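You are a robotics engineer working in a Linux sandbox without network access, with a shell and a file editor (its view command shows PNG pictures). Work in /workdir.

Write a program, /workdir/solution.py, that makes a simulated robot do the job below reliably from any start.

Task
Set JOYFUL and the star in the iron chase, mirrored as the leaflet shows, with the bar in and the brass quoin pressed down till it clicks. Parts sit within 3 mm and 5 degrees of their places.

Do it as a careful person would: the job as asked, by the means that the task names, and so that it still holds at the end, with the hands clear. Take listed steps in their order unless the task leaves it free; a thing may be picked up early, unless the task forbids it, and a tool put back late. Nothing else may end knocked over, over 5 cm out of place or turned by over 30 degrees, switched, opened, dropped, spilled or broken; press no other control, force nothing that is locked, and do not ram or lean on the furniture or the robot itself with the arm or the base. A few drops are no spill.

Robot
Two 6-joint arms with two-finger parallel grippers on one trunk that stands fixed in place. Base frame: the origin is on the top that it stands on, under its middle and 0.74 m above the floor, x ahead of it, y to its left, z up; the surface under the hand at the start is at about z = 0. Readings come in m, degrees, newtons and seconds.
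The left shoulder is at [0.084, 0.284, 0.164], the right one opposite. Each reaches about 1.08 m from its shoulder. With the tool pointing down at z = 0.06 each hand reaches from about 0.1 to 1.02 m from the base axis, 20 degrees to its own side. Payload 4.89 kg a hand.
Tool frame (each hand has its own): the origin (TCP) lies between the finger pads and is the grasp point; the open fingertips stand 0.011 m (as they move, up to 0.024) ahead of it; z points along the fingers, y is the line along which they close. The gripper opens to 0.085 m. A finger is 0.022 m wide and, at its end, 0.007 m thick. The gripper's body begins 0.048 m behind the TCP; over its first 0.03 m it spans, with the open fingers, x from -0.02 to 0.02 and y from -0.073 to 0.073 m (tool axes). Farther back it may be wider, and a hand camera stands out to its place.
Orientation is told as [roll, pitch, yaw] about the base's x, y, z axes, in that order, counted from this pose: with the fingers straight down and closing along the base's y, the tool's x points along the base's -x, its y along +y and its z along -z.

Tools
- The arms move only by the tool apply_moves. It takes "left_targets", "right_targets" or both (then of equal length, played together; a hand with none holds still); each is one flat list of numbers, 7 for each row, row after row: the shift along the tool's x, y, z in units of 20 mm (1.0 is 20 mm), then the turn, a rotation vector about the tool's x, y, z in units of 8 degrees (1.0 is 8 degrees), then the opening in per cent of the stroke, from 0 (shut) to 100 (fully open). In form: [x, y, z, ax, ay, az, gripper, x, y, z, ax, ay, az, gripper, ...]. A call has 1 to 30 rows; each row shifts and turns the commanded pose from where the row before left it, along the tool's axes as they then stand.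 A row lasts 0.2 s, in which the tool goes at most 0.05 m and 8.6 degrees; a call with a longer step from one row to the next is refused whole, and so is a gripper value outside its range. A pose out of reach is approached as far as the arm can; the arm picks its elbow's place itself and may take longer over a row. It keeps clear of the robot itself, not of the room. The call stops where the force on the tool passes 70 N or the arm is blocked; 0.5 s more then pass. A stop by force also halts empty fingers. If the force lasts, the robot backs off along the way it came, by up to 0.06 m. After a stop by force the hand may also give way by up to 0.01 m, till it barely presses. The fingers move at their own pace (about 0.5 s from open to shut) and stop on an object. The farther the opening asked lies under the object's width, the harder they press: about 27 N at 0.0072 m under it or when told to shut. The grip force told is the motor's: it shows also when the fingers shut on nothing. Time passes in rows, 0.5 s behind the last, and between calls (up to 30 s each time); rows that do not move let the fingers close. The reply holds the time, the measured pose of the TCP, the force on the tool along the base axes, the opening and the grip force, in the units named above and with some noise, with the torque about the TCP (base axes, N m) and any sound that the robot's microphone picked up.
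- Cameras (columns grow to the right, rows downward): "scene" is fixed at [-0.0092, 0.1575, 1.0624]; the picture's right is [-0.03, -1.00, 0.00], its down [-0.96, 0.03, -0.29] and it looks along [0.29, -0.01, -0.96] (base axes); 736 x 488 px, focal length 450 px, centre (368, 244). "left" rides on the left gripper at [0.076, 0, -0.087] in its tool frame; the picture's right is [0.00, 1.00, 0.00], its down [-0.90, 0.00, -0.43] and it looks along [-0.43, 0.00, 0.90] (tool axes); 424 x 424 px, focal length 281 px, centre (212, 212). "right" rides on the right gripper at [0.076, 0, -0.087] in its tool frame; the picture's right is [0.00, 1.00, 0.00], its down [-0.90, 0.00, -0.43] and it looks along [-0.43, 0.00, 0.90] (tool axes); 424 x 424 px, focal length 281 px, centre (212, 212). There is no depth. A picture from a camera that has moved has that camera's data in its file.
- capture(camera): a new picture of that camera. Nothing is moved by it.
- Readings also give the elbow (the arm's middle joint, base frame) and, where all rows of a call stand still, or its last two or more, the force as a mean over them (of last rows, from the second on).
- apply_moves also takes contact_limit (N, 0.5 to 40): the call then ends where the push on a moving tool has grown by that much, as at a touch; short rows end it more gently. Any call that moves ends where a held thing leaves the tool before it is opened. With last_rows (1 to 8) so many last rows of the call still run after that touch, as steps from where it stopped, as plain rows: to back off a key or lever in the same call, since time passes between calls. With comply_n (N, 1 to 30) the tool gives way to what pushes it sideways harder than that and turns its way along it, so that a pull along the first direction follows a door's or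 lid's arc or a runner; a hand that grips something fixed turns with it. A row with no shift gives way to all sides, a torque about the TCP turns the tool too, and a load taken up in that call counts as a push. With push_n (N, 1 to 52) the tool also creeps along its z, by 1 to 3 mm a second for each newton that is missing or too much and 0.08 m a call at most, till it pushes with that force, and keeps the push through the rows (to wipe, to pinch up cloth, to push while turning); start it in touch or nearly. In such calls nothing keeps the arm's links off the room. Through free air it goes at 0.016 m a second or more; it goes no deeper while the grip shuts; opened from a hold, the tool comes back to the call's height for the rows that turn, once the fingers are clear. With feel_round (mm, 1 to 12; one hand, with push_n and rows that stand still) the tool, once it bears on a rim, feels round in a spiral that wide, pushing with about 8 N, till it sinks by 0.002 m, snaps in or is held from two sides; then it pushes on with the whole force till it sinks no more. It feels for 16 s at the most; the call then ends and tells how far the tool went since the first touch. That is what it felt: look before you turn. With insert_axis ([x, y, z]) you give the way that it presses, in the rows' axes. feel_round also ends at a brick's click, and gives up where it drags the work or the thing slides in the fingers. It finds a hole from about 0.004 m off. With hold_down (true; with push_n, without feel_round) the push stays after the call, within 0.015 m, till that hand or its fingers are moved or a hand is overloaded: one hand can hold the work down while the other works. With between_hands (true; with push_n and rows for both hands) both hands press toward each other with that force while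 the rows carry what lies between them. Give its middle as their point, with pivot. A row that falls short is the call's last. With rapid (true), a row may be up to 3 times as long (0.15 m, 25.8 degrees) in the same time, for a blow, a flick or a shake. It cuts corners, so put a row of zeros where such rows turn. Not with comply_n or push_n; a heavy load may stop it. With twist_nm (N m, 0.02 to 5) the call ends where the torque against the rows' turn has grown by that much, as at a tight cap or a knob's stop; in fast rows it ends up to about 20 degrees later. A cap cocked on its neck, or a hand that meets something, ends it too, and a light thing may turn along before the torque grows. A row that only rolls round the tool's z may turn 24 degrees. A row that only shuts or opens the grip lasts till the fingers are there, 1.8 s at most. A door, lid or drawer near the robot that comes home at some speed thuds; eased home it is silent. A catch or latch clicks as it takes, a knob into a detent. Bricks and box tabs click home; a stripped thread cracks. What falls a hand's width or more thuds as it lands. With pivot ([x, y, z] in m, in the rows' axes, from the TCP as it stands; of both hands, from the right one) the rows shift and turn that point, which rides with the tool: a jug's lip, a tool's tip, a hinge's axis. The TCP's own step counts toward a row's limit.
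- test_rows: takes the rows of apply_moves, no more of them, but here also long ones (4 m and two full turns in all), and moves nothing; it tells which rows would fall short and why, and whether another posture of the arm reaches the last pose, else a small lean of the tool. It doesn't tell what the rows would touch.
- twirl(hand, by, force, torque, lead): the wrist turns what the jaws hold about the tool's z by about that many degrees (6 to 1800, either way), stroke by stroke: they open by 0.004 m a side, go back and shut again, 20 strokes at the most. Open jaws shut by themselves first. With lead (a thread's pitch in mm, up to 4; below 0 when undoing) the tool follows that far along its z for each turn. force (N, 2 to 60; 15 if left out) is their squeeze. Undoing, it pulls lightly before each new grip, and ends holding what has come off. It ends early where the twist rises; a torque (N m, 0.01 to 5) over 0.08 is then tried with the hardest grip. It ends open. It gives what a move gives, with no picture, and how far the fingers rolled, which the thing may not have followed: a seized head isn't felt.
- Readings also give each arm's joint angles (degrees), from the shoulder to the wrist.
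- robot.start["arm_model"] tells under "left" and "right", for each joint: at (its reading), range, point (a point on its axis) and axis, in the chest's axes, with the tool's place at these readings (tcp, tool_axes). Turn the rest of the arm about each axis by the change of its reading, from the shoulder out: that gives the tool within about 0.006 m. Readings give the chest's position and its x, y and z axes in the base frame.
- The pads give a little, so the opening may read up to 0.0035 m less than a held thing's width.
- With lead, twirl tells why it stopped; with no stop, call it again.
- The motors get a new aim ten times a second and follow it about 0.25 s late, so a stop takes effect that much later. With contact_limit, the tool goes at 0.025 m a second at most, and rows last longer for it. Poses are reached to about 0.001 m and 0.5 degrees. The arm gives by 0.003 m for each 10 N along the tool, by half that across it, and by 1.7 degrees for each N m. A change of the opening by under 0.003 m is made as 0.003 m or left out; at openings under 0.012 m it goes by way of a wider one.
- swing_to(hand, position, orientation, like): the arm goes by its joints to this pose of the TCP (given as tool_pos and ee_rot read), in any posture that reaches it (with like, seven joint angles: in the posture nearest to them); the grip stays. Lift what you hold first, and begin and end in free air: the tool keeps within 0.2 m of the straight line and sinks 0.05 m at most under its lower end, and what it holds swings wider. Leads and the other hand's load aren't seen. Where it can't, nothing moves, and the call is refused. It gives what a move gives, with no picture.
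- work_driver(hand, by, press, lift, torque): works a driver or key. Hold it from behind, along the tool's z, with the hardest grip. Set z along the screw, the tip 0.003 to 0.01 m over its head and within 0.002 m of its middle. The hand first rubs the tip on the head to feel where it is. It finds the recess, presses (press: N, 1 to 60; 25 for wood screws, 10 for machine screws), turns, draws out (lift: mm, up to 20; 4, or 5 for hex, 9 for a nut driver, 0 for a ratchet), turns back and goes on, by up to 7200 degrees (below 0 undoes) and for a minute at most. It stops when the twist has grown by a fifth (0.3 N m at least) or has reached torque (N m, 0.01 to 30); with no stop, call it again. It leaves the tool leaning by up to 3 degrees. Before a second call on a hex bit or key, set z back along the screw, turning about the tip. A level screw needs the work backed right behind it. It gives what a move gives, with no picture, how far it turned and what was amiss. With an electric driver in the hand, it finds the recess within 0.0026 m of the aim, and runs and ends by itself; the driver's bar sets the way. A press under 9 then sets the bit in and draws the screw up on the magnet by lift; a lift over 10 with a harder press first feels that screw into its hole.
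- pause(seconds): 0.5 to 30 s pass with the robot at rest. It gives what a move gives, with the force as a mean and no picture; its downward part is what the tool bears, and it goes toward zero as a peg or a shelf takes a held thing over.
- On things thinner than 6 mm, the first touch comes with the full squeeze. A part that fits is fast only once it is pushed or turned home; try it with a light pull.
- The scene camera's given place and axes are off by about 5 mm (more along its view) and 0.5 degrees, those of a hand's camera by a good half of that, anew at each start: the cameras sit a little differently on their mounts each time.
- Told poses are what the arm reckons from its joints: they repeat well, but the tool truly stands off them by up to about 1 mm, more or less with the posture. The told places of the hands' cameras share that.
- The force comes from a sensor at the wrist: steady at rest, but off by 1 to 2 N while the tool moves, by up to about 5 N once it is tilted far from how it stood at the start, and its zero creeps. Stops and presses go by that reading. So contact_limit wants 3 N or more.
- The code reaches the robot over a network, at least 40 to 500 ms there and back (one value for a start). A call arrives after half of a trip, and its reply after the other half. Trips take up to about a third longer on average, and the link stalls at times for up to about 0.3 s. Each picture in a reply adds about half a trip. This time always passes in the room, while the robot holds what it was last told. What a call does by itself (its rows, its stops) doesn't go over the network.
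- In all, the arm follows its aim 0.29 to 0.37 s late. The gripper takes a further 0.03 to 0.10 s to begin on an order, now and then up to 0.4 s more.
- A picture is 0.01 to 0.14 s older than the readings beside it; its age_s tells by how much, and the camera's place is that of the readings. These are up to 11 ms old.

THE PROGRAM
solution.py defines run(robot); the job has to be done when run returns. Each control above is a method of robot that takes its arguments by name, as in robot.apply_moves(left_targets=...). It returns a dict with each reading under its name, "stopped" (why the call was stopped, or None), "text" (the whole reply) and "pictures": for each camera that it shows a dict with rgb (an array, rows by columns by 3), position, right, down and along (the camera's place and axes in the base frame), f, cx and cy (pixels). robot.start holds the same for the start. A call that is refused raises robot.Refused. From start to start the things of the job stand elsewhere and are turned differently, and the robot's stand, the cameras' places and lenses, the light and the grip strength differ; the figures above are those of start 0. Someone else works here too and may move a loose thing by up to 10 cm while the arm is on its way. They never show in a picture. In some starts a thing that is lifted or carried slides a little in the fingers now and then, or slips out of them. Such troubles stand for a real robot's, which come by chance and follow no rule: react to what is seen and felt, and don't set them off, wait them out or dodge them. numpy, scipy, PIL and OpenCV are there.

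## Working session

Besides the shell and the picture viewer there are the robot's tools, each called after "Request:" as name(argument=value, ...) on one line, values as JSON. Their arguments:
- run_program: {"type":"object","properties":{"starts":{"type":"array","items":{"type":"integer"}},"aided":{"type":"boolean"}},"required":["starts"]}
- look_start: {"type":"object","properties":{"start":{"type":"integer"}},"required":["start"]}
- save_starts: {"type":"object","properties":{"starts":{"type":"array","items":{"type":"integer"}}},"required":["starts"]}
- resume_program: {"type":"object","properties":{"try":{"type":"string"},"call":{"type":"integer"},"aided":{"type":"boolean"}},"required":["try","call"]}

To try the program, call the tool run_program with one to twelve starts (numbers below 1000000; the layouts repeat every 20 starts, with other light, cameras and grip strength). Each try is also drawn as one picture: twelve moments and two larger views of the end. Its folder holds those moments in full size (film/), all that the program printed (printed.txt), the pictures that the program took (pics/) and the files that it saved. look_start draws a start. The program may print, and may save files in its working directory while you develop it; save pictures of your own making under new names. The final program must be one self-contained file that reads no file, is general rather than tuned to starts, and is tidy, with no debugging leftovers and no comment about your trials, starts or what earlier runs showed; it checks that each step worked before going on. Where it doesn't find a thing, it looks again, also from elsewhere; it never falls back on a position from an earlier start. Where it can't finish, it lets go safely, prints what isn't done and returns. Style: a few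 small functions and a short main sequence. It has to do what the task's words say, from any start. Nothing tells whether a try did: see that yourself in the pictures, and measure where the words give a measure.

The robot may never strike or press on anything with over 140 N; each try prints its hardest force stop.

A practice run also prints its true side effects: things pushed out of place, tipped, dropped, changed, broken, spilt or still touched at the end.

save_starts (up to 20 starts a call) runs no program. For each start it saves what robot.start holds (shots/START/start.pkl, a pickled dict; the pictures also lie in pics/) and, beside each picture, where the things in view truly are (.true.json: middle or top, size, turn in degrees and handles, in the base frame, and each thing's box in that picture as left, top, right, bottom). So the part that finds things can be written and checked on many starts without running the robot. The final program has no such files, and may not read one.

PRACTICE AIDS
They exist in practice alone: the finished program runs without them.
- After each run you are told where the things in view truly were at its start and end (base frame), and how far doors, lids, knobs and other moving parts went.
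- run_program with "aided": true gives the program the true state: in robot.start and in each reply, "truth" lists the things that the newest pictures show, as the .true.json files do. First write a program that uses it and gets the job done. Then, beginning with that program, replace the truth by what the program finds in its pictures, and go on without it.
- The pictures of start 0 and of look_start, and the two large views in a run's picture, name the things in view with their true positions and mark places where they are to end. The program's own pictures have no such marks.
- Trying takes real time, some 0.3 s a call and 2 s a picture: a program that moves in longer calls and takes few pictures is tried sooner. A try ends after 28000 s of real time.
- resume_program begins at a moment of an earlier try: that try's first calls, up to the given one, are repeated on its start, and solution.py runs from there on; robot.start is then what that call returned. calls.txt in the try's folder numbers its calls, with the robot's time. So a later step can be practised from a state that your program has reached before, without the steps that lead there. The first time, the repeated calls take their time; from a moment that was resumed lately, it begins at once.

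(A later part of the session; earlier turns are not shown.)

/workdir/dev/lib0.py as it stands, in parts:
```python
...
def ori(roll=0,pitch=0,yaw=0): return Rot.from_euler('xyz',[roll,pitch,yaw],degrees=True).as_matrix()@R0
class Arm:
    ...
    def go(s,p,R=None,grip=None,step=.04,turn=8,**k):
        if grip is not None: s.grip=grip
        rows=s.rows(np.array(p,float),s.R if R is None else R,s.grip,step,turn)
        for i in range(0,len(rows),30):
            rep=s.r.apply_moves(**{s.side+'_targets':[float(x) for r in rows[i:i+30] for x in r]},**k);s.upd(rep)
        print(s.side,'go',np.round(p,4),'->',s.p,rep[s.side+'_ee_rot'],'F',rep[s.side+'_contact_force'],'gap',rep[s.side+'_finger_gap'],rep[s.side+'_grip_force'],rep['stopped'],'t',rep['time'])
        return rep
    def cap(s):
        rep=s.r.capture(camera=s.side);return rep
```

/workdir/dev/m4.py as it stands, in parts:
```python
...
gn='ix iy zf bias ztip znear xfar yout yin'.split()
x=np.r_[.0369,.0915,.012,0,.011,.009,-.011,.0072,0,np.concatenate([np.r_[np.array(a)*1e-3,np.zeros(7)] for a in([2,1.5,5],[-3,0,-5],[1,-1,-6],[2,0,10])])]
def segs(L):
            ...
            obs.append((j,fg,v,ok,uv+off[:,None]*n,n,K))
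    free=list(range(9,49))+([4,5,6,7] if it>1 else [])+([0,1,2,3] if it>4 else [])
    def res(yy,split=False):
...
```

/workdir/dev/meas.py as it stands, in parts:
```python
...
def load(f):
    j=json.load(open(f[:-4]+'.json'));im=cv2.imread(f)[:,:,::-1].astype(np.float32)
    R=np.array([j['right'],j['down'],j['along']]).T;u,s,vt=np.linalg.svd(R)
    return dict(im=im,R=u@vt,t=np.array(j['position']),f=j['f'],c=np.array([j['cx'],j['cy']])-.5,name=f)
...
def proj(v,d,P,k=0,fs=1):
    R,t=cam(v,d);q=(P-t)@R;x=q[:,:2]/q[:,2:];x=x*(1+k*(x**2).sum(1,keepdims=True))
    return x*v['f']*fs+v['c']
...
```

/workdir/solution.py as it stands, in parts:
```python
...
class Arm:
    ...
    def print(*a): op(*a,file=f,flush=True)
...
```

```bash
cd /workdir; d=$(ls -d runs/* | tail -1); ls $d . | tr '\n' ' '; cat $d/log.txt log.txt | cut -c1-700
```

```text
.: dev pics runs shots solution.py start0 tmp  runs/006_start5: calls.txt film film.png log.txt pics printed.txt solution.py  2 [ 0.1 -0.1 -0.5] [ 0.  -0.1  0. ]
 7 [-0.7  0.4 -0.3] [-0.1 -0.2 -0. ]
 12 [ 0.1 -0.3 -0.5] [ 0.1 -0.  -0.1]
still 1 [ 0.  -0.1 -0.5] [ 0.2 -0.1 -0. ]
big[0.05, 0, 0] 2 [ 0.2  0.1 -0.1] [0.2 0.1 0. ]
big[0, 0.05, 0] 2 [-0.2  0.5 -0.3] [ 0.  -0.1 -0. ]
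big[-0.05, -0.05, 0] 2 [ 0.1 -0.7 -0.6] [ 0.4 -0.2 -0. ]
big[0, 0, -0.03] 1 [-0.4 -0.5 -0.5] [ 0.1  0.  -0. ]
big[0, 0, 0.03] 1 [-0.5 -0.5  0.1] [ 0.3 -0.1 -0. ]
big[0.05, 0, 0] 4 [0.3 0.1 0. ] [ 0.2 -0.1 -0. ]
big[0, 0.05, 0] 4 [ 0.1 -0.3 -0.9] [ 0.2 -0.1 -0. ]
big[-0.05, -0.05, 0] 4 [ 0.1 -0.1 -0.6] [ 0.2 -0.1 -0. ]
big[0, 0, -0.03] 3 [-0.5  0.  -0.3] [ 0.2 -0.1 -0. ]
big[0, 0, 0.03] 3 [-0.2  0.3  0.1] [ 0.2 -0.1 -0. ]
big[0.05, 0, 0] 6 [ 0.1 -0.6 -0.2] [ 0.2 -0.1 -0. ]
big[0, 0.05, 0] 6 [ 0.2  0.3 -0.4] [ 0.2 -0.1 -0. ]
big[-0.05, -0.05, 0] 6 [-0.1  0.3 -0.2] [ 0.2 -0.1 -0. ]
big[0, 0, -0.03] 5 [ 0.   0.2 -0.5] [ 0.2 -0.1 -0. ]
big[0, 0, 0.03] 5 [ 0.   0.2 -0.9] [ 0.2 -0.1 -0. ]
x0.0003 2 [-0.3  0.2 -0.9] [ 0.2 -0.1 -0. ]
x0.0003 2 [-0.6  0.1 -1. ] [ 0.2 -0.1 -0. ]
x0.0005 2 [ 0.2 -0.2 -0.9] [ 0.2 -0.1 -0. ]
x0.001 2 [ 0.1 -0.1 -0.9] [ 0.2 -0.1 -0. ]
x0.002 2 [-0.5 -0.5 -0.7] [ 0.2 -0.1 -0. ]
x-0.0003 2 [-0.2 -0.5 -0.7] [ 0.2 -0.1 -0. ]
x-0.0003 2 [ 0.1 -0.5 -0.7] [ 0.2 -0.1 -0. ]
x-0.0005 2 [-0.8  0.1 -0.9] [ 0.2 -0.1 -0. ]
x-0.001 2 [ 0.3  0.1 -0.9] [ 0.2 -0.1 -0. ]
x-0.002 2 [-0.1  0.2 -0.9] [ 0.2 -0.1 -0. ]
y0.0003 2 [-0.1 -0.1 -1. ] [ 0.2 -0.1 -0. ]
y0.0003 2 [-0.1 -0.4 -1. ] [ 0.2 -0.1 -0. ]
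y0.0005 2 [-0.4  0.2 -0.8] [ 0.2 -0.1 -0. ]
y0.001 2 [ 0.2  0.2 -0.9] [ 0.2 -0.1 -0. ]
y-0.0003 2 [ 0.3  0.5 -0.8] [ 0.2 -0.1 -0. ]
y-0.0003 2 [0.3 0.3 0.1] [ 0.2 -0.1 -0. ]
y-0.0005 2 [-0.4  0.1  0.1] [ 0.2 -0.1 -0. ]
y-0.001 2 [-0.2  0.2  0.1] [ 0.2 -0.1 -0. ]
slowdown 5 [-0.4  0.3 -0.5] [ 0.2 -0.1 -0. ]
slowdown 5 [-0.3  0.3 -0.4] [ 0.2 -0.1 -0. ]
slowdown 5 [-0.5  0.2 -0.1] [ 0.2 -0.1 -0. ]
slowdown 5 [-0.3  0.3 -0.1] [ 0.2 -0.1 -0. ]
   TOUCH [ 0.289  -0.0895  0.0489] [-0.8, -0.6, 2.8] 0.0156 [0.2, -0.2, -89.9]
   TOUCH [ 0.2412 -0.0901  0.0486] [1.8, -0.4, 0.0] 0.0152 [0.0, 0.2, -89.9]
   TOUCH [ 0.2873 -0.0904  0.0465] [-1.3, 0.4, 0.3] 0.0152 [0.2, 0.2, -89.9]
   TOUCH [ 0.2407 -0.0891  0.0458] [2.4, -0.5, 0.8] 0.0156 [-0.2, 0.0, -89.9]
   TOUCH [ 0.2889 -0.0897  0.044 ] [-1.8, -1.3, 0.3] 0.0156 [0.1, 0.1, -90.0]
   TOUCH [ 0.2433 -0.0902  0.0436] [2.2, 0.1, 0.5] 0.0152 [-0.2, 0.0, -90.0]
   TOUCH [ 0.2856 -0.0902  0.0423] [-2.7, -0.1, -0.1] 0.0156 [0.1, 0.1, -90.0]
   TOUCH [ 0.2477 -0.0895  0.0428] [2.1, -0.4, 0.6] 0.0152 [0.2, 0.1, -90.0]
   TOUCH [ 0.2814 -0.0894  0.0396] [-1.7, -0.6, 0.6] 0.0156 [0.0, 0.1, -90.0]
   TOUCH [ 0.2488 -0.0896  0.0395] [2.2, 0.6, 0.0] 0.0152 [0.3, -0.4, -90.0]
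   TOUCH [0.276  0.0602 0.0482] [0.0, 0.0, 0.5] 0.0156 [0.1, 0.2, -89.9]
   TOUCH [ 0.2743 -0.1005  0.0492] [-0.1, 1.9, 2.7] 0.0156 [-0.1, -0.1, -90.4]
   TOUCH [0.2752 0.0601 0.0393] [-0.6, -1.3, -0.7] 0.0156 [-0.1, 0.5, -90.0]
   TOUCH [ 0.2753 -0.0991  0.0395] [0.1, 0.7, -0.2] 0.0156 [0.4, -0.1, -90.0]
[0.116, -0.261, 0.04] {'stopped': None, 'text': "right hand would fall short: row 1 (row 1: the arm would meet the robot's body; short by 0.058 m and 0.0 degrees; no clear posture reaches the last pose from here; it does with the tool turned by [-30.0, 0.0, 0.0] degrees about the base axes)", 'right hand would fall short': "row 1 (row 1: the arm would meet the robot's body; short by 0.058 m and 0.0 degrees; no clear posture reaches the last pose from here; it does with the tool turned by [-30.0, 0.0, 0.0] degrees about the base axes)", 'pictures': {}}
[0.06, -0.05, 0.04] {'stopped': None, 'text': "right hand would fall short: row 1 (row 1: the arm would meet the robot's body; short by 0.007 m and 0.0 degrees; no clear posture reaches the last pose from here)", 'right hand would fall short': "row 1 (row 1: the arm would meet the robot's body; short by 0.007 m and 0.0 degrees; no clear posture reaches the last pose from here)", 'pictures': {}}
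[0.223, -0.423, 0.04] {'stopped': None, 'text': "right hand would fall short: row 1 (row 1: the arm would meet the robot's body; short by 0.149 m and 0.0 degrees; no clear posture reaches the last pose from here; it does with the tool turned by [0.0, 15.0, 0.0] degrees about the base axes)", 'right hand would fall short': "row 1 (row 1: the arm would meet the robot's body; short by 0.149 m and 0.0 degrees; no clear posture reaches the last pose from here; it does with the tool turned by [0.0, 15.0, 0.0] degrees about the base axes)", 'pictures': {}}
[0.138, 0.179, 0.04] {'stopped': None, 'text': 'right hand would fall short: row 1 (row 1: the arm would meet the other arm; short by 0.028 m and 0.0 degrees; no clear posture reaches the last pose from here; it does with the tool turned by [0.0, 30.0, 0.0] degrees about the base axes)', 'right hand would fall short': 'row 1 (row 1: the arm would meet the other arm; short by 0.028 m and 0.0 degrees; no clear posture reaches the last pose from here; it does with the tool turned by [0.0, 30.0, 0.0] degrees about the base axes)', 'pictures': {}}
[0.3, 0.0, 0.1] {'stopped': None, 'text': 'every row is in reach', 'every row is in reach': '', 'pictures': {}}
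[0.3, 0.0, 0.1] {'stopped': None, 'text': 'right hand would fall short: row 1 (row 1: joint 6 at its end (1 is at the shoulder); short by 0.011 m and 39.0 degrees; another posture of the arm reaches the last pose)', 'right hand would fall short': 'row 1 (row 1: joint 6 at its end (1 is at the shoulder); short by 0.011 m and 39.0 degrees; another posture of the arm reaches the last pose)', 'pictures': {}}
[1.3, 0.0, 0.1] {'stopped': None, 'text': 'right hand would fall short: row 1 (row 1: joint 3 at its end (1 is at the shoulder); short by 0.432 m and 0.0 degrees; no clear posture reaches the last pose from here)', 'right hand would fall short': 'row 1 (row 1: joint 3 at its end (1 is at the shoulder); short by 0.432 m and 0.0 degrees; no clear posture reaches the last pose from here)', 'pictures': {}}cat: log.txt: No such file or directory
```

```bash
cd /workdir; cat dev/lib0.py > solution.py; cat >> solution.py <<'EOF'
def run(robot):
    f=open('log.txt','w');op=print
    import builtins
    globals()['print']=lambda *a:builtins.print(*a,file=f,flush=True)
    a=Arm(robot,'right');l=Arm(robot,'left')
    a.go([a.p[0],a.p[1],.37]);a.go([.35,-.05,.33]);l.go([l.p[0],l.p[1],.4]);l.go([.35,.25,.4],ori(0,-64.5,-90));l.go([.35,.12,.33])
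    a.go([.35,.02,.28],ori(0,0,90),grip=20);a.go(a.p);l.cap()
    a.go([.35,-.05,.24],grip=100);a.go(a.p);l.cap()
    a.go([.35,-.05,.24],grip=45);a.go(a.p);l.cap()
    a.go([.37,-.1,.22],ori(0,0,0),grip=45);a.go(a.p);l.cap()
    a.go([.4,-.3,.3]);l.go([.35,.1,.4],ori(0,-64.5,-150));l.cap();robot.capture(camera='scene')
    l.go([.3,.05,.3],ori(0,-50,-160));l.cap()
EOF
```

```text
(no output)
```

Request:
run_program(starts=[7], aided=true)

```text
start 7: the program ran to its end; ended at 29 s after 23 calls; force stops 0; side effects: none; picture: runs/007_start7/film.png
truly, at the start (base frame, m): letter j block middle [0.353, -0.021, 0.02], turned -129.0 degrees; letter o block middle [0.316, -0.346, 0.017], turned -137.0 degrees; letter y block middle [0.208, 0.071, 0.02], turned -74.0 degrees; letter f block middle [0.322, -0.236, 0.02], turned 85.0 degrees; letter u block middle [0.197, 0.179, 0.02], turned 46.0 degrees; letter l block middle [0.42, -0.236, 0.02], turned -167.0 degrees; star block middle [0.384, 0.077, 0.02], turned -134.0 degrees; spacing bar middle [0.403, -0.075, 0.017], turned -90.0 degrees; brass quoin middle [0.343, -0.11, 0.019], turned -107.0 degrees; greeting in type leaflet middle [0.577, -0.072, 0.133], turned -87.0 degrees; envelope pack middle [0.62, 0.415, 0.01], turned -83.0 degrees; letterpress board middle [0.315, -0.075, 0.004], turned -90.0 degrees; iron chase middle [0.265, -0.075, 0.017], turned -90.0 degrees
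truly, at the end (base frame, m): letter j block middle [0.353, -0.021, 0.02], turned -129.0 degrees; letter o block middle [0.316, -0.346, 0.017], turned -137.0 degrees; letter y block middle [0.208, 0.071, 0.02], turned -74.0 degrees; letter f block middle [0.322, -0.236, 0.02], turned 85.0 degrees; letter u block middle [0.197, 0.179, 0.02], turned 46.0 degrees; letter l block middle [0.42, -0.236, 0.02], turned -167.0 degrees; star block middle [0.384, 0.077, 0.02], turned -134.0 degrees; spacing bar middle [0.403, -0.075, 0.017], turned -90.0 degrees; brass quoin middle [0.343, -0.11, 0.019], turned -107.0 degrees; iron chase middle [0.265, -0.075, 0.017], turned -90.0 degrees; letterpress board middle [0.315, -0.075, 0.004], turned -90.0 degrees; greeting in type leaflet middle [0.577, -0.072, 0.133], turned -87.0 degrees; jute twine middle [0.63, -0.505, 0.037], turned 90.0 degrees
```

```bash
cd /workdir; d=$(ls -d runs/* | tail -1); cut -c1-150 $d/log.txt; python3 - <<EOF
import sys;sys.path.insert(0,'dev')
from meas import *
fs=sorted(glob.glob('$d/pics/*_left.png'))[1:]
ims=[]
for f,(p,ax,sc) in zip(fs,[([.35,.02,.28],0,10),([.35,-.05,.24],0,3),([.35,-.05,.24],0,3),([.37,-.1,.22],0,3)]):
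    v=load(f);h=600
    g=np.mgrid[0:h,0:h].reshape(2,-1).T
    P=np.c_[p[0]+(g[:,1]-h/2)/sc*1e-3,np.full(len(g),p[1]),p[2]+(h*.88-g[:,0])/sc*1e-3-(.02 if sc==10 else .005)]
    uv=proj(v,np.zeros(6),P).reshape(h,h,2).astype(np.float32)
    im=cv2.remap(v['im'],uv[...,0],uv[...,1],cv2.INTER_CUBIC);im=(255*(im.clip(0,255)/255)**.6).astype(np.uint8)[:,:,::-1].copy()
    z0=h*.88-(.02 if sc==10 else .005)*1e3*sc;st=5 if sc==10 else 20
    for k in range(-30,31):
        cv2.line(im,(0,int(z0+k*st*sc)),(h,int(z0+k*st*sc)),(0,0,255) if k==0 else (0,200,200),1);cv2.line(im,(int(h/2+k*st*sc),0),(int(h/2+k*st*sc),h),(0,0,255) if k==0 else (0,200,200),1)
    ims.append(im)
for f in fs[4:6]: ims.append(cv2.resize(cv2.imread(f),(600,600)))
cv2.imwrite('tmp/a.png',np.vstack([np.hstack(ims[:3]),np.hstack(ims[3:])]))
EOF
```

```text
right go [ 0.5374 -0.164   0.37  ] -> [ 0.5376 -0.1641  0.3704] [0.1, -0.1, -0.2] F [0.1, 0.3, -0.4] gap 0.0852 0.1 None t 0.9
right go [ 0.35 -0.05  0.33] -> [ 0.3498 -0.0505  0.33  ] [0.0, -0.1, -0.2] F [0.0, 0.1, 0.1] gap 0.0852 0.1 None t 2.8
left go [0.6678 0.2861 0.4   ] -> [0.6673 0.2861 0.3997] [0.0, 0.0, -0.1] F [0.3, -0.2, -0.4] gap 0.0852 0.1 None t 4.4
left go [0.35 0.25 0.4 ] -> [0.351  0.2495 0.3998] [0.6, -64.4, -90.1] F [0.0, -0.3, 0.0] gap 0.0852 0.0 None t 7.9
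left go [0.35 0.12 0.33] -> [0.3482 0.1201 0.3308] [0.0, -64.4, -90.1] F [0.1, 0.3, 0.0] gap 0.0852 0.0 None t 9.5
right go [0.35 0.02 0.28] -> [0.3497 0.0205 0.2799] [-0.1, 0.2, 89.8] F [0.1, -0.3, -0.2] gap 0.0173 0.1 None t 12.6
right go [0.3497 0.0205 0.2799] -> [0.3496 0.0203 0.2801] [-0.1, 0.2, 89.7] F [0.0, -0.3, -0.3] gap 0.0173 0.1 None t 13.6
right go [ 0.35 -0.05  0.24] -> [ 0.3505 -0.0499  0.2389] [0.3, -0.1, 90.1] F [0.2, 0.0, 0.0] gap 0.0847 0.1 None t 15.0
right go [ 0.3505 -0.0499  0.2389] -> [ 0.3504 -0.0497  0.2391] [0.2, 0.0, 90.1] F [0.2, -0.2, -0.2] gap 0.0847 0.3 None t 15.9
right go [ 0.35 -0.05  0.24] -> [ 0.3502 -0.0496  0.24  ] [0.2, 0.0, 90.1] F [0.0, 0.2, -0.1] gap 0.0384 0.1 None t 17.6
right go [ 0.3502 -0.0496  0.24  ] -> [ 0.3502 -0.0496  0.2401] [0.2, 0.0, 90.1] F [-0.1, 0.2, -0.1] gap 0.0384 0.1 None t 18.5
right go [ 0.37 -0.1   0.22] -> [ 0.3703 -0.1007  0.2197] [0.4, 0.0, -0.1] F [-0.2, 0.2, -0.2] gap 0.0384 0.0 None t 21.8
right go [ 0.3703 -0.1007  0.2197] -> [ 0.3701 -0.1007  0.2196] [0.4, 0.0, 0.0] F [-0.3, 0.2, -0.2] gap 0.0384 0.0 None t 22.7
right go [ 0.4 -0.3  0.3] -> [ 0.3999 -0.299   0.3007] [0.5, -0.1, 0.0] F [-0.3, 0.0, -0.4] gap 0.0384 0.1 None t 24.7
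left go [0.35 0.1  0.4 ] -> [0.3503 0.1001 0.4006] [0.5, -64.2, -150.2] F [-0.9, 0.3, -1.8] gap 0.0852 0.0 None t 27.0
left go [0.3  0.05 0.3 ] -> [0.3    0.0503 0.3005] [-0.1, -50.4, -160.0] F [-1.1, 0.4, -1.3] gap 0.0852 0.1 None t 28.8
```

View /workdir/tmp/a.png

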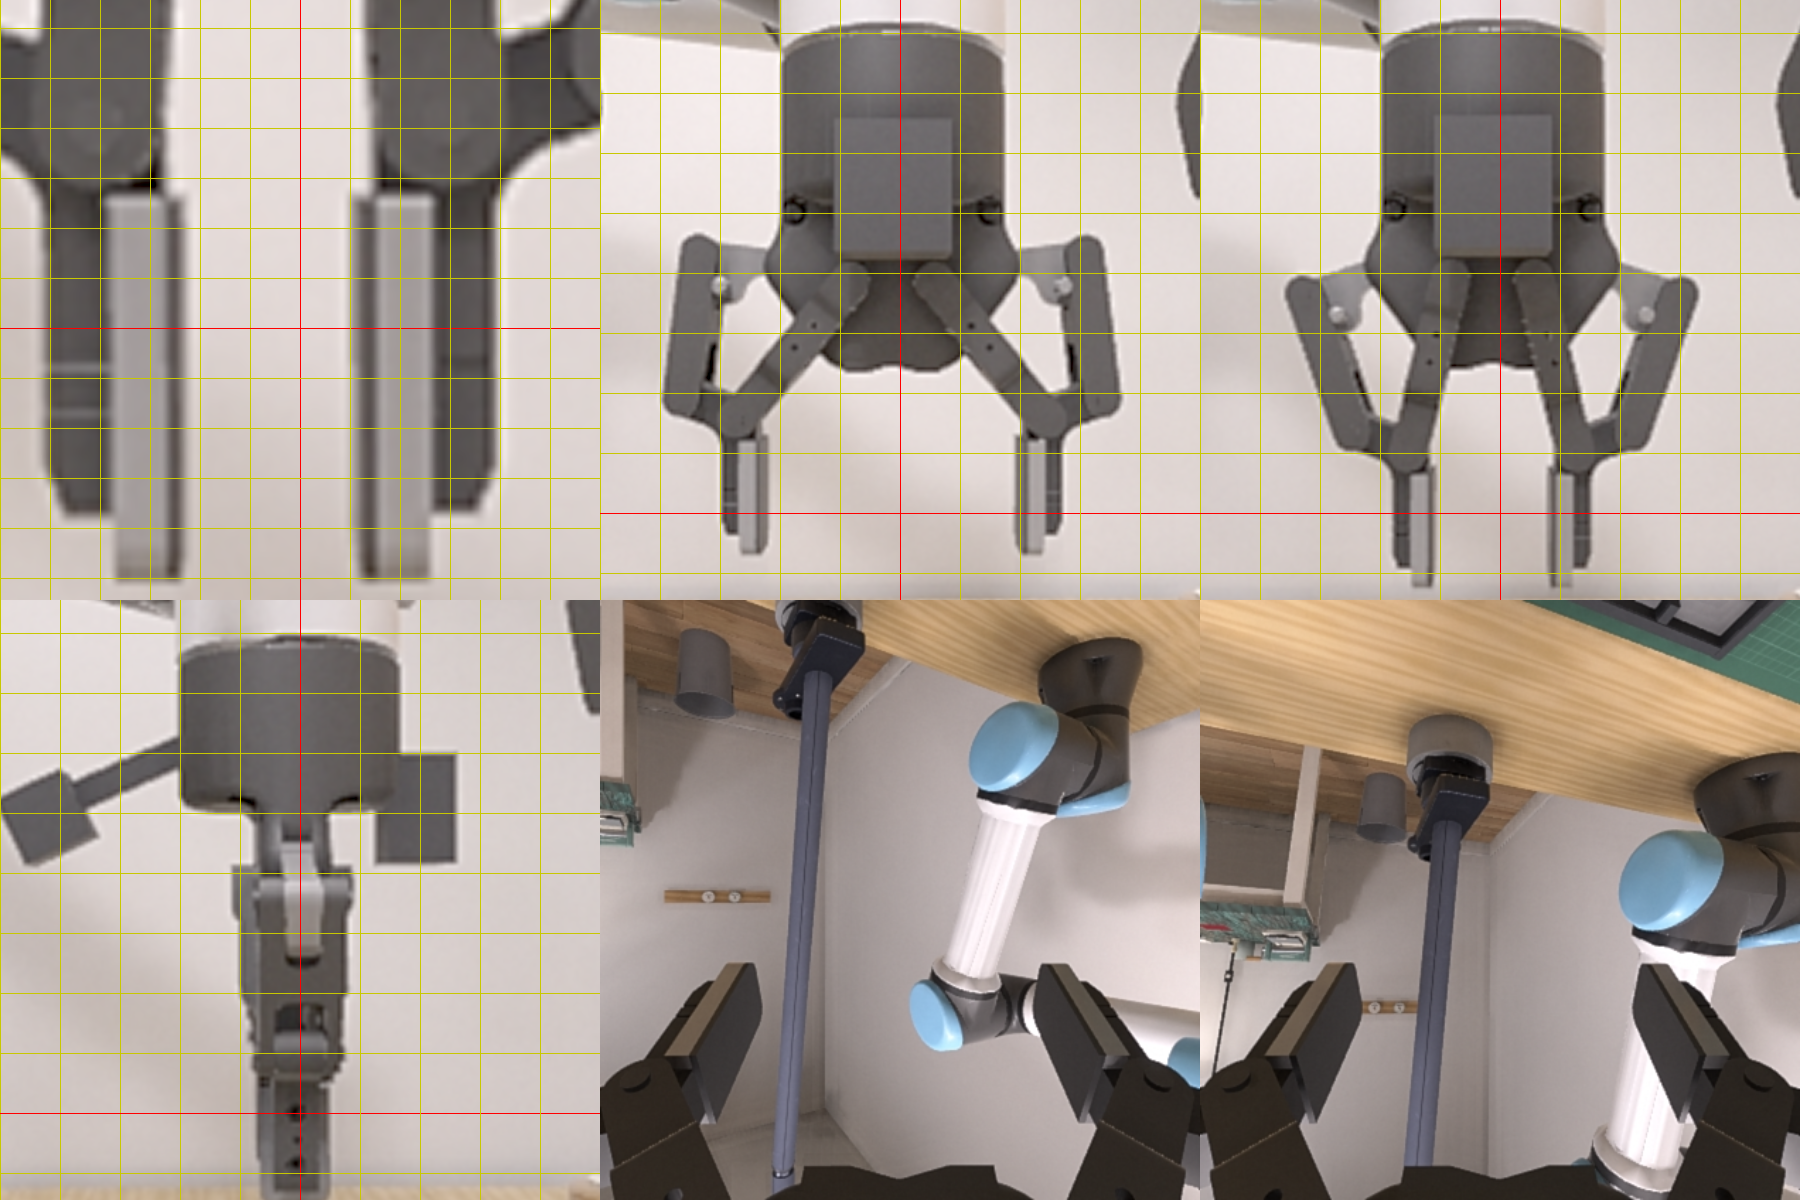

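```bash
cd /workdir
cat > dev/m5.py <<'EOF'
import sys;sys.path.insert(0,'dev')
src=open('dev/m4.py').read()
src=src.replace("free=list(range(9,49))+([4,5,6,7] if it>1 else [])+([0,1,2,3] if it>4 else [])","free=list(range(9,49))+([4,5,6,7] if it>1 else [])+([0,1,3] if it>4 else [])")
src=src.replace("x=np.r_[.0369,.0915,.012,","x=np.r_[.0369,.0915,.013,")
if len(sys.argv)>1:
    src=src.replace("([4,5,6,7] if it>1","([5,7,8] if it>1")
exec(src)
EOF
python3 dev/m5.py | grep -v znear\ by; python3 dev/m5.py 1 | grep -v znear\ by
```

```text
{'ix': 36.53, 'iy': 90.68, 'zf': 13.0, 'bias': -0.23, 'ztip': 10.72, 'znear': 7.99, 'xfar': -10.49, 'yout': 7.05, 'yin': 0.0} 0.15819676740679606
cam [2.69 1.98 5.12] [ 0.15 -0.19 -0.16] chase [-0.55  0.07  0.35] -0.07
    {1: (0.09, 0.2), 2: (-0.03, 0.18), 5: (-0.08, 0.17), 6: (0.0, 0.09), 7: (0.02, 0.09), 8: (0.0, 0.17)}
cam [-2.71  0.22 -5.5 ] [ 0.25 -0.2  -0.07] chase [-0.9  -0.17 -0.19] -0.04
    {1: (-0.31, 0.31), 2: (-0.07, 0.16), 5: (-0.11, 0.36), 6: (0.09, 0.11), 7: (0.02, 0.06), 8: (-0.15, 0.15)}
cam [ 1.44 -1.43 -5.25] [-0.01 -0.33 -0.03] chase [-1.59 -0.34  0.31] 0.0
    {1: (0.37, 0.37), 2: (0.05, 0.2), 5: (0.04, 0.07), 6: (-0.08, 0.13), 7: (-0.01, 0.07), 8: (0.36, 0.48)}
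cam [ 3.54 -0.71 11.11] [ 0.08 -0.41  0.08] chase [-0.57 -0.38  0.51] -0.14
    {1: (0.18, 0.18), 2: (0.06, 0.22), 5: (0.08, 0.14), 6: (-0.03, 0.12), 7: (-0.01, 0.08), 8: (0.2, 0.33)}
{'ix': 36.69, 'iy': 90.98, 'zf': 13.0, 'bias': -0.13, 'ztip': 11.0, 'znear': 7.71, 'xfar': -11.0, 'yout': 6.73, 'yin': 0.4} 0.15972744174313483
cam [2.73 2.05 4.58] [ 0.16 -0.2  -0.16] chase [-0.54  0.07  0.41] -0.08
    {1: (0.09, 0.21), 2: (-0.04, 0.18), 5: (-0.06, 0.14), 6: (-0.0, 0.1), 7: (0.02, 0.08), 8: (-0.03, 0.1)}
cam [-2.75  0.26 -6.11] [ 0.25 -0.19 -0.06] chase [-0.91 -0.17 -0.09] -0.04
    {1: (-0.29, 0.3), 2: (-0.07, 0.16), 5: (-0.09, 0.34), 6: (0.06, 0.09), 7: (0.03, 0.06), 8: (-0.22, 0.22)}
cam [ 1.44 -1.41 -5.85] [-0.01 -0.33 -0.04] chase [-1.6  -0.34  0.41] 0.0
    {1: (0.4, 0.4), 2: (0.05, 0.2), 5: (0.05, 0.09), 6: (-0.08, 0.13), 7: (-0.0, 0.07), 8: (0.29, 0.31)}
cam [ 3.58 -0.64 10.6 ] [ 0.1  -0.43  0.08] chase [-0.56 -0.39  0.57] -0.14
    {1: (0.17, 0.17), 2: (0.05, 0.22), 5: (0.02, 0.13), 6: (-0.02, 0.13), 7: (-0.02, 0.08), 8: (0.19, 0.27)}
```

```bash
cd /workdir && ls -la . dev runs shots/0 && cat dev/lib0.py && cat dev/meas.py
```

```text
.:
total 36
drwxr-xr-x  8 agent agent 4096 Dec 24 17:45 .
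drwxr-xr-x 22 root  root  4096 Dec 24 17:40 ..
drwxr-xr-x  2 agent agent 4096 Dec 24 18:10 dev
drwxr-xr-x  2 agent agent 4096 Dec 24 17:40 pics
drwxr-xr-x  9 agent agent 4096 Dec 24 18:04 runs
drwxr-xr-x 21 agent agent 4096 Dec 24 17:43 shots
-rw-r--r--  1 agent agent 2123 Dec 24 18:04 solution.py
drwxr-xr-x  3 agent agent 4096 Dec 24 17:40 start0
drwxr-xr-x  2 agent agent 4096 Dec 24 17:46 tmp

dev:
total 48
drwxr-xr-x 2 agent agent 4096 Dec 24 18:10 .
drwxr-xr-x 8 agent agent 4096 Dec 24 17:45 ..
-rw-r--r-- 1 agent agent 1437 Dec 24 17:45 lib0.py
-rw-r--r-- 1 agent agent 3042 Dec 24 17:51 m1.py
-rw-r--r-- 1 agent agent 3749 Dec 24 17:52 m2.py
-rw-r--r-- 1 agent agent 3807 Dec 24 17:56 m3.py
-rw-r--r-- 1 agent agent 4313 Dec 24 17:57 m4.py
-rw-r--r-- 1 agent agent  406 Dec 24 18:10 m5.py
-rw-r--r-- 1 agent agent 1534 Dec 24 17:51 meas.py
-rw-r--r-- 1 agent agent  630 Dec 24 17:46 mont.py

runs:
total 36
drwxr-xr-x 9 agent agent 4096 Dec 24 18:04 .
drwxr-xr-x 8 agent agent 4096 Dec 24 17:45 ..
drwxr-xr-x 3 agent agent 4096 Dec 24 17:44 002_start1
drwxr-xr-x 4 agent agent 4096 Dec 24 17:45 003_start7
drwxr-xr-x 4 agent agent 4096 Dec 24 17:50 004_start16
drwxr-xr-x 4 agent agent 4096 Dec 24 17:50 004_start5
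drwxr-xr-x 4 agent agent 4096 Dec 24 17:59 005_start5
drwxr-xr-x 4 agent agent 4096 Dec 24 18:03 006_start5
drwxr-xr-x 4 agent agent 4096 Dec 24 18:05 007_start7

shots/0:
total 2124
drwxr-xr-x  3 agent agent    4096 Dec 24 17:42 .
drwxr-xr-x 21 agent agent    4096 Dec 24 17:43 ..
drwxr-xr-x  2 agent agent    4096 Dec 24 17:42 pics
-rw-r--r--  1 agent agent 2160804 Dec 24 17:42 start.pkl
import numpy as np, pickle, json
from scipy.spatial.transform import Rotation as Rot
R0=np.diag([-1.,1,-1])
def ori(roll=0,pitch=0,yaw=0): return Rot.from_euler('xyz',[roll,pitch,yaw],degrees=True).as_matrix()@R0
class Arm:
    def __init__(s,robot,side):
        s.r=robot;s.side=side;s.upd(robot.start);s.grip=100
    def upd(s,rep):
        s.rep=rep;s.p=np.array(rep[s.side+'_tool_pos']);s.R=ori(*rep[s.side+'_ee_rot'])
    def rows(s,p,R,grip,step=.04,turn=8):
        n=int(max(1,np.ceil(np.linalg.norm(p-s.p)/step),np.ceil(np.degrees(Rot.from_matrix(s.R.T@R).magnitude())/turn)))
        rv=Rot.from_matrix(s.R.T@R).as_rotvec()/n
        out=[];Rc=s.R
        for i in range(n):
            out+=[list(Rc.T@(p-s.p)/n/.02)+list(np.degrees(rv)/8)+[grip]]
            Rc=Rc@Rot.from_rotvec(rv).as_matrix()
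        return out
    def go(s,p,R=None,grip=None,step=.04,turn=8,**k):
        if grip is not None: s.grip=grip
        rows=s.rows(np.array(p,float),s.R if R is None else R,s.grip,step,turn)
        for i in range(0,len(rows),30):
            rep=s.r.apply_moves(**{s.side+'_targets':[float(x) for r in rows[i:i+30] for x in r]},**k);s.upd(rep)
        print(s.side,'go',np.round(p,4),'->',s.p,rep[s.side+'_ee_rot'],'F',rep[s.side+'_contact_force'],'gap',rep[s.side+'_finger_gap'],rep[s.side+'_grip_force'],rep['stopped'],'t',rep['time'])
        return rep
    def cap(s):
        rep=s.r.capture(camera=s.side);return rep
import numpy as np,cv2,json,glob
from scipy.spatial.transform import Rotation as Rot
from scipy.ndimage import map_coordinates
from scipy.optimize import least_squares
def load(f):
    j=json.load(open(f[:-4]+'.json'));im=cv2.imread(f)[:,:,::-1].astype(np.float32)
    R=np.array([j['right'],j['down'],j['along']]).T;u,s,vt=np.linalg.svd(R)
    return dict(im=im,R=u@vt,t=np.array(j['position']),f=j['f'],c=np.array([j['cx'],j['cy']])-.5,name=f)
def cam(v,d):
    return v['R']@Rot.from_rotvec(d[3:6]).as_matrix(),v['t']+v['R']@d[:3]
def proj(v,d,P,k=0,fs=1):
    R,t=cam(v,d);q=(P-t)@R;x=q[:,:2]/q[:,2:];x=x*(1+k*(x**2).sum(1,keepdims=True))
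    return x*v['f']*fs+v['c']
def search(v,uv,n,rad,sign=None):
    s=np.arange(-rad-1,rad+1.01,.25);tg=np.c_[-n[:,1],n[:,0]]
    pts=uv[:,None,None]+s[None,:,None,None]*n[:,None,None]+np.array([-1.5,-.5,.5,1.5])[None,None,:,None]*tg[:,None,None]
    pr=np.stack([map_coordinates(v['im'][:,:,c],[pts[...,1],pts[...,0]],order=1,mode='nearest').mean(2) for c in range(3)],-1)
    from scipy.ndimage import gaussian_filter1d
    g=gaussian_filter1d(pr,2.4,axis=1,order=1)*4
    m=np.linalg.norm(g,axis=2)
    if sign is not None: m=m*((g.sum(2)*sign[:,None]>0)|(sign[:,None]==0))
    m=m[:,3:-3];s=s[3:-3]
    i=m[:,1:-1].argmax(1)+1;r=np.arange(len(m));a,b,c=m[r,i-1],m[r,i],m[r,i+1]
    ok=(b>a)&(b>c)&(b>4)
    return s[i]+.25*.5*(a-c)/np.minimum(a-2*b+c,-1e-6),b,ok
def fingermask(v,uv):
    u=np.abs(uv[:,0]-212)
    return (uv[:,1]>250)&(u>85)|(uv[:,1]>410)|(uv.min(1)<5)|(uv.max(1)>418)
```

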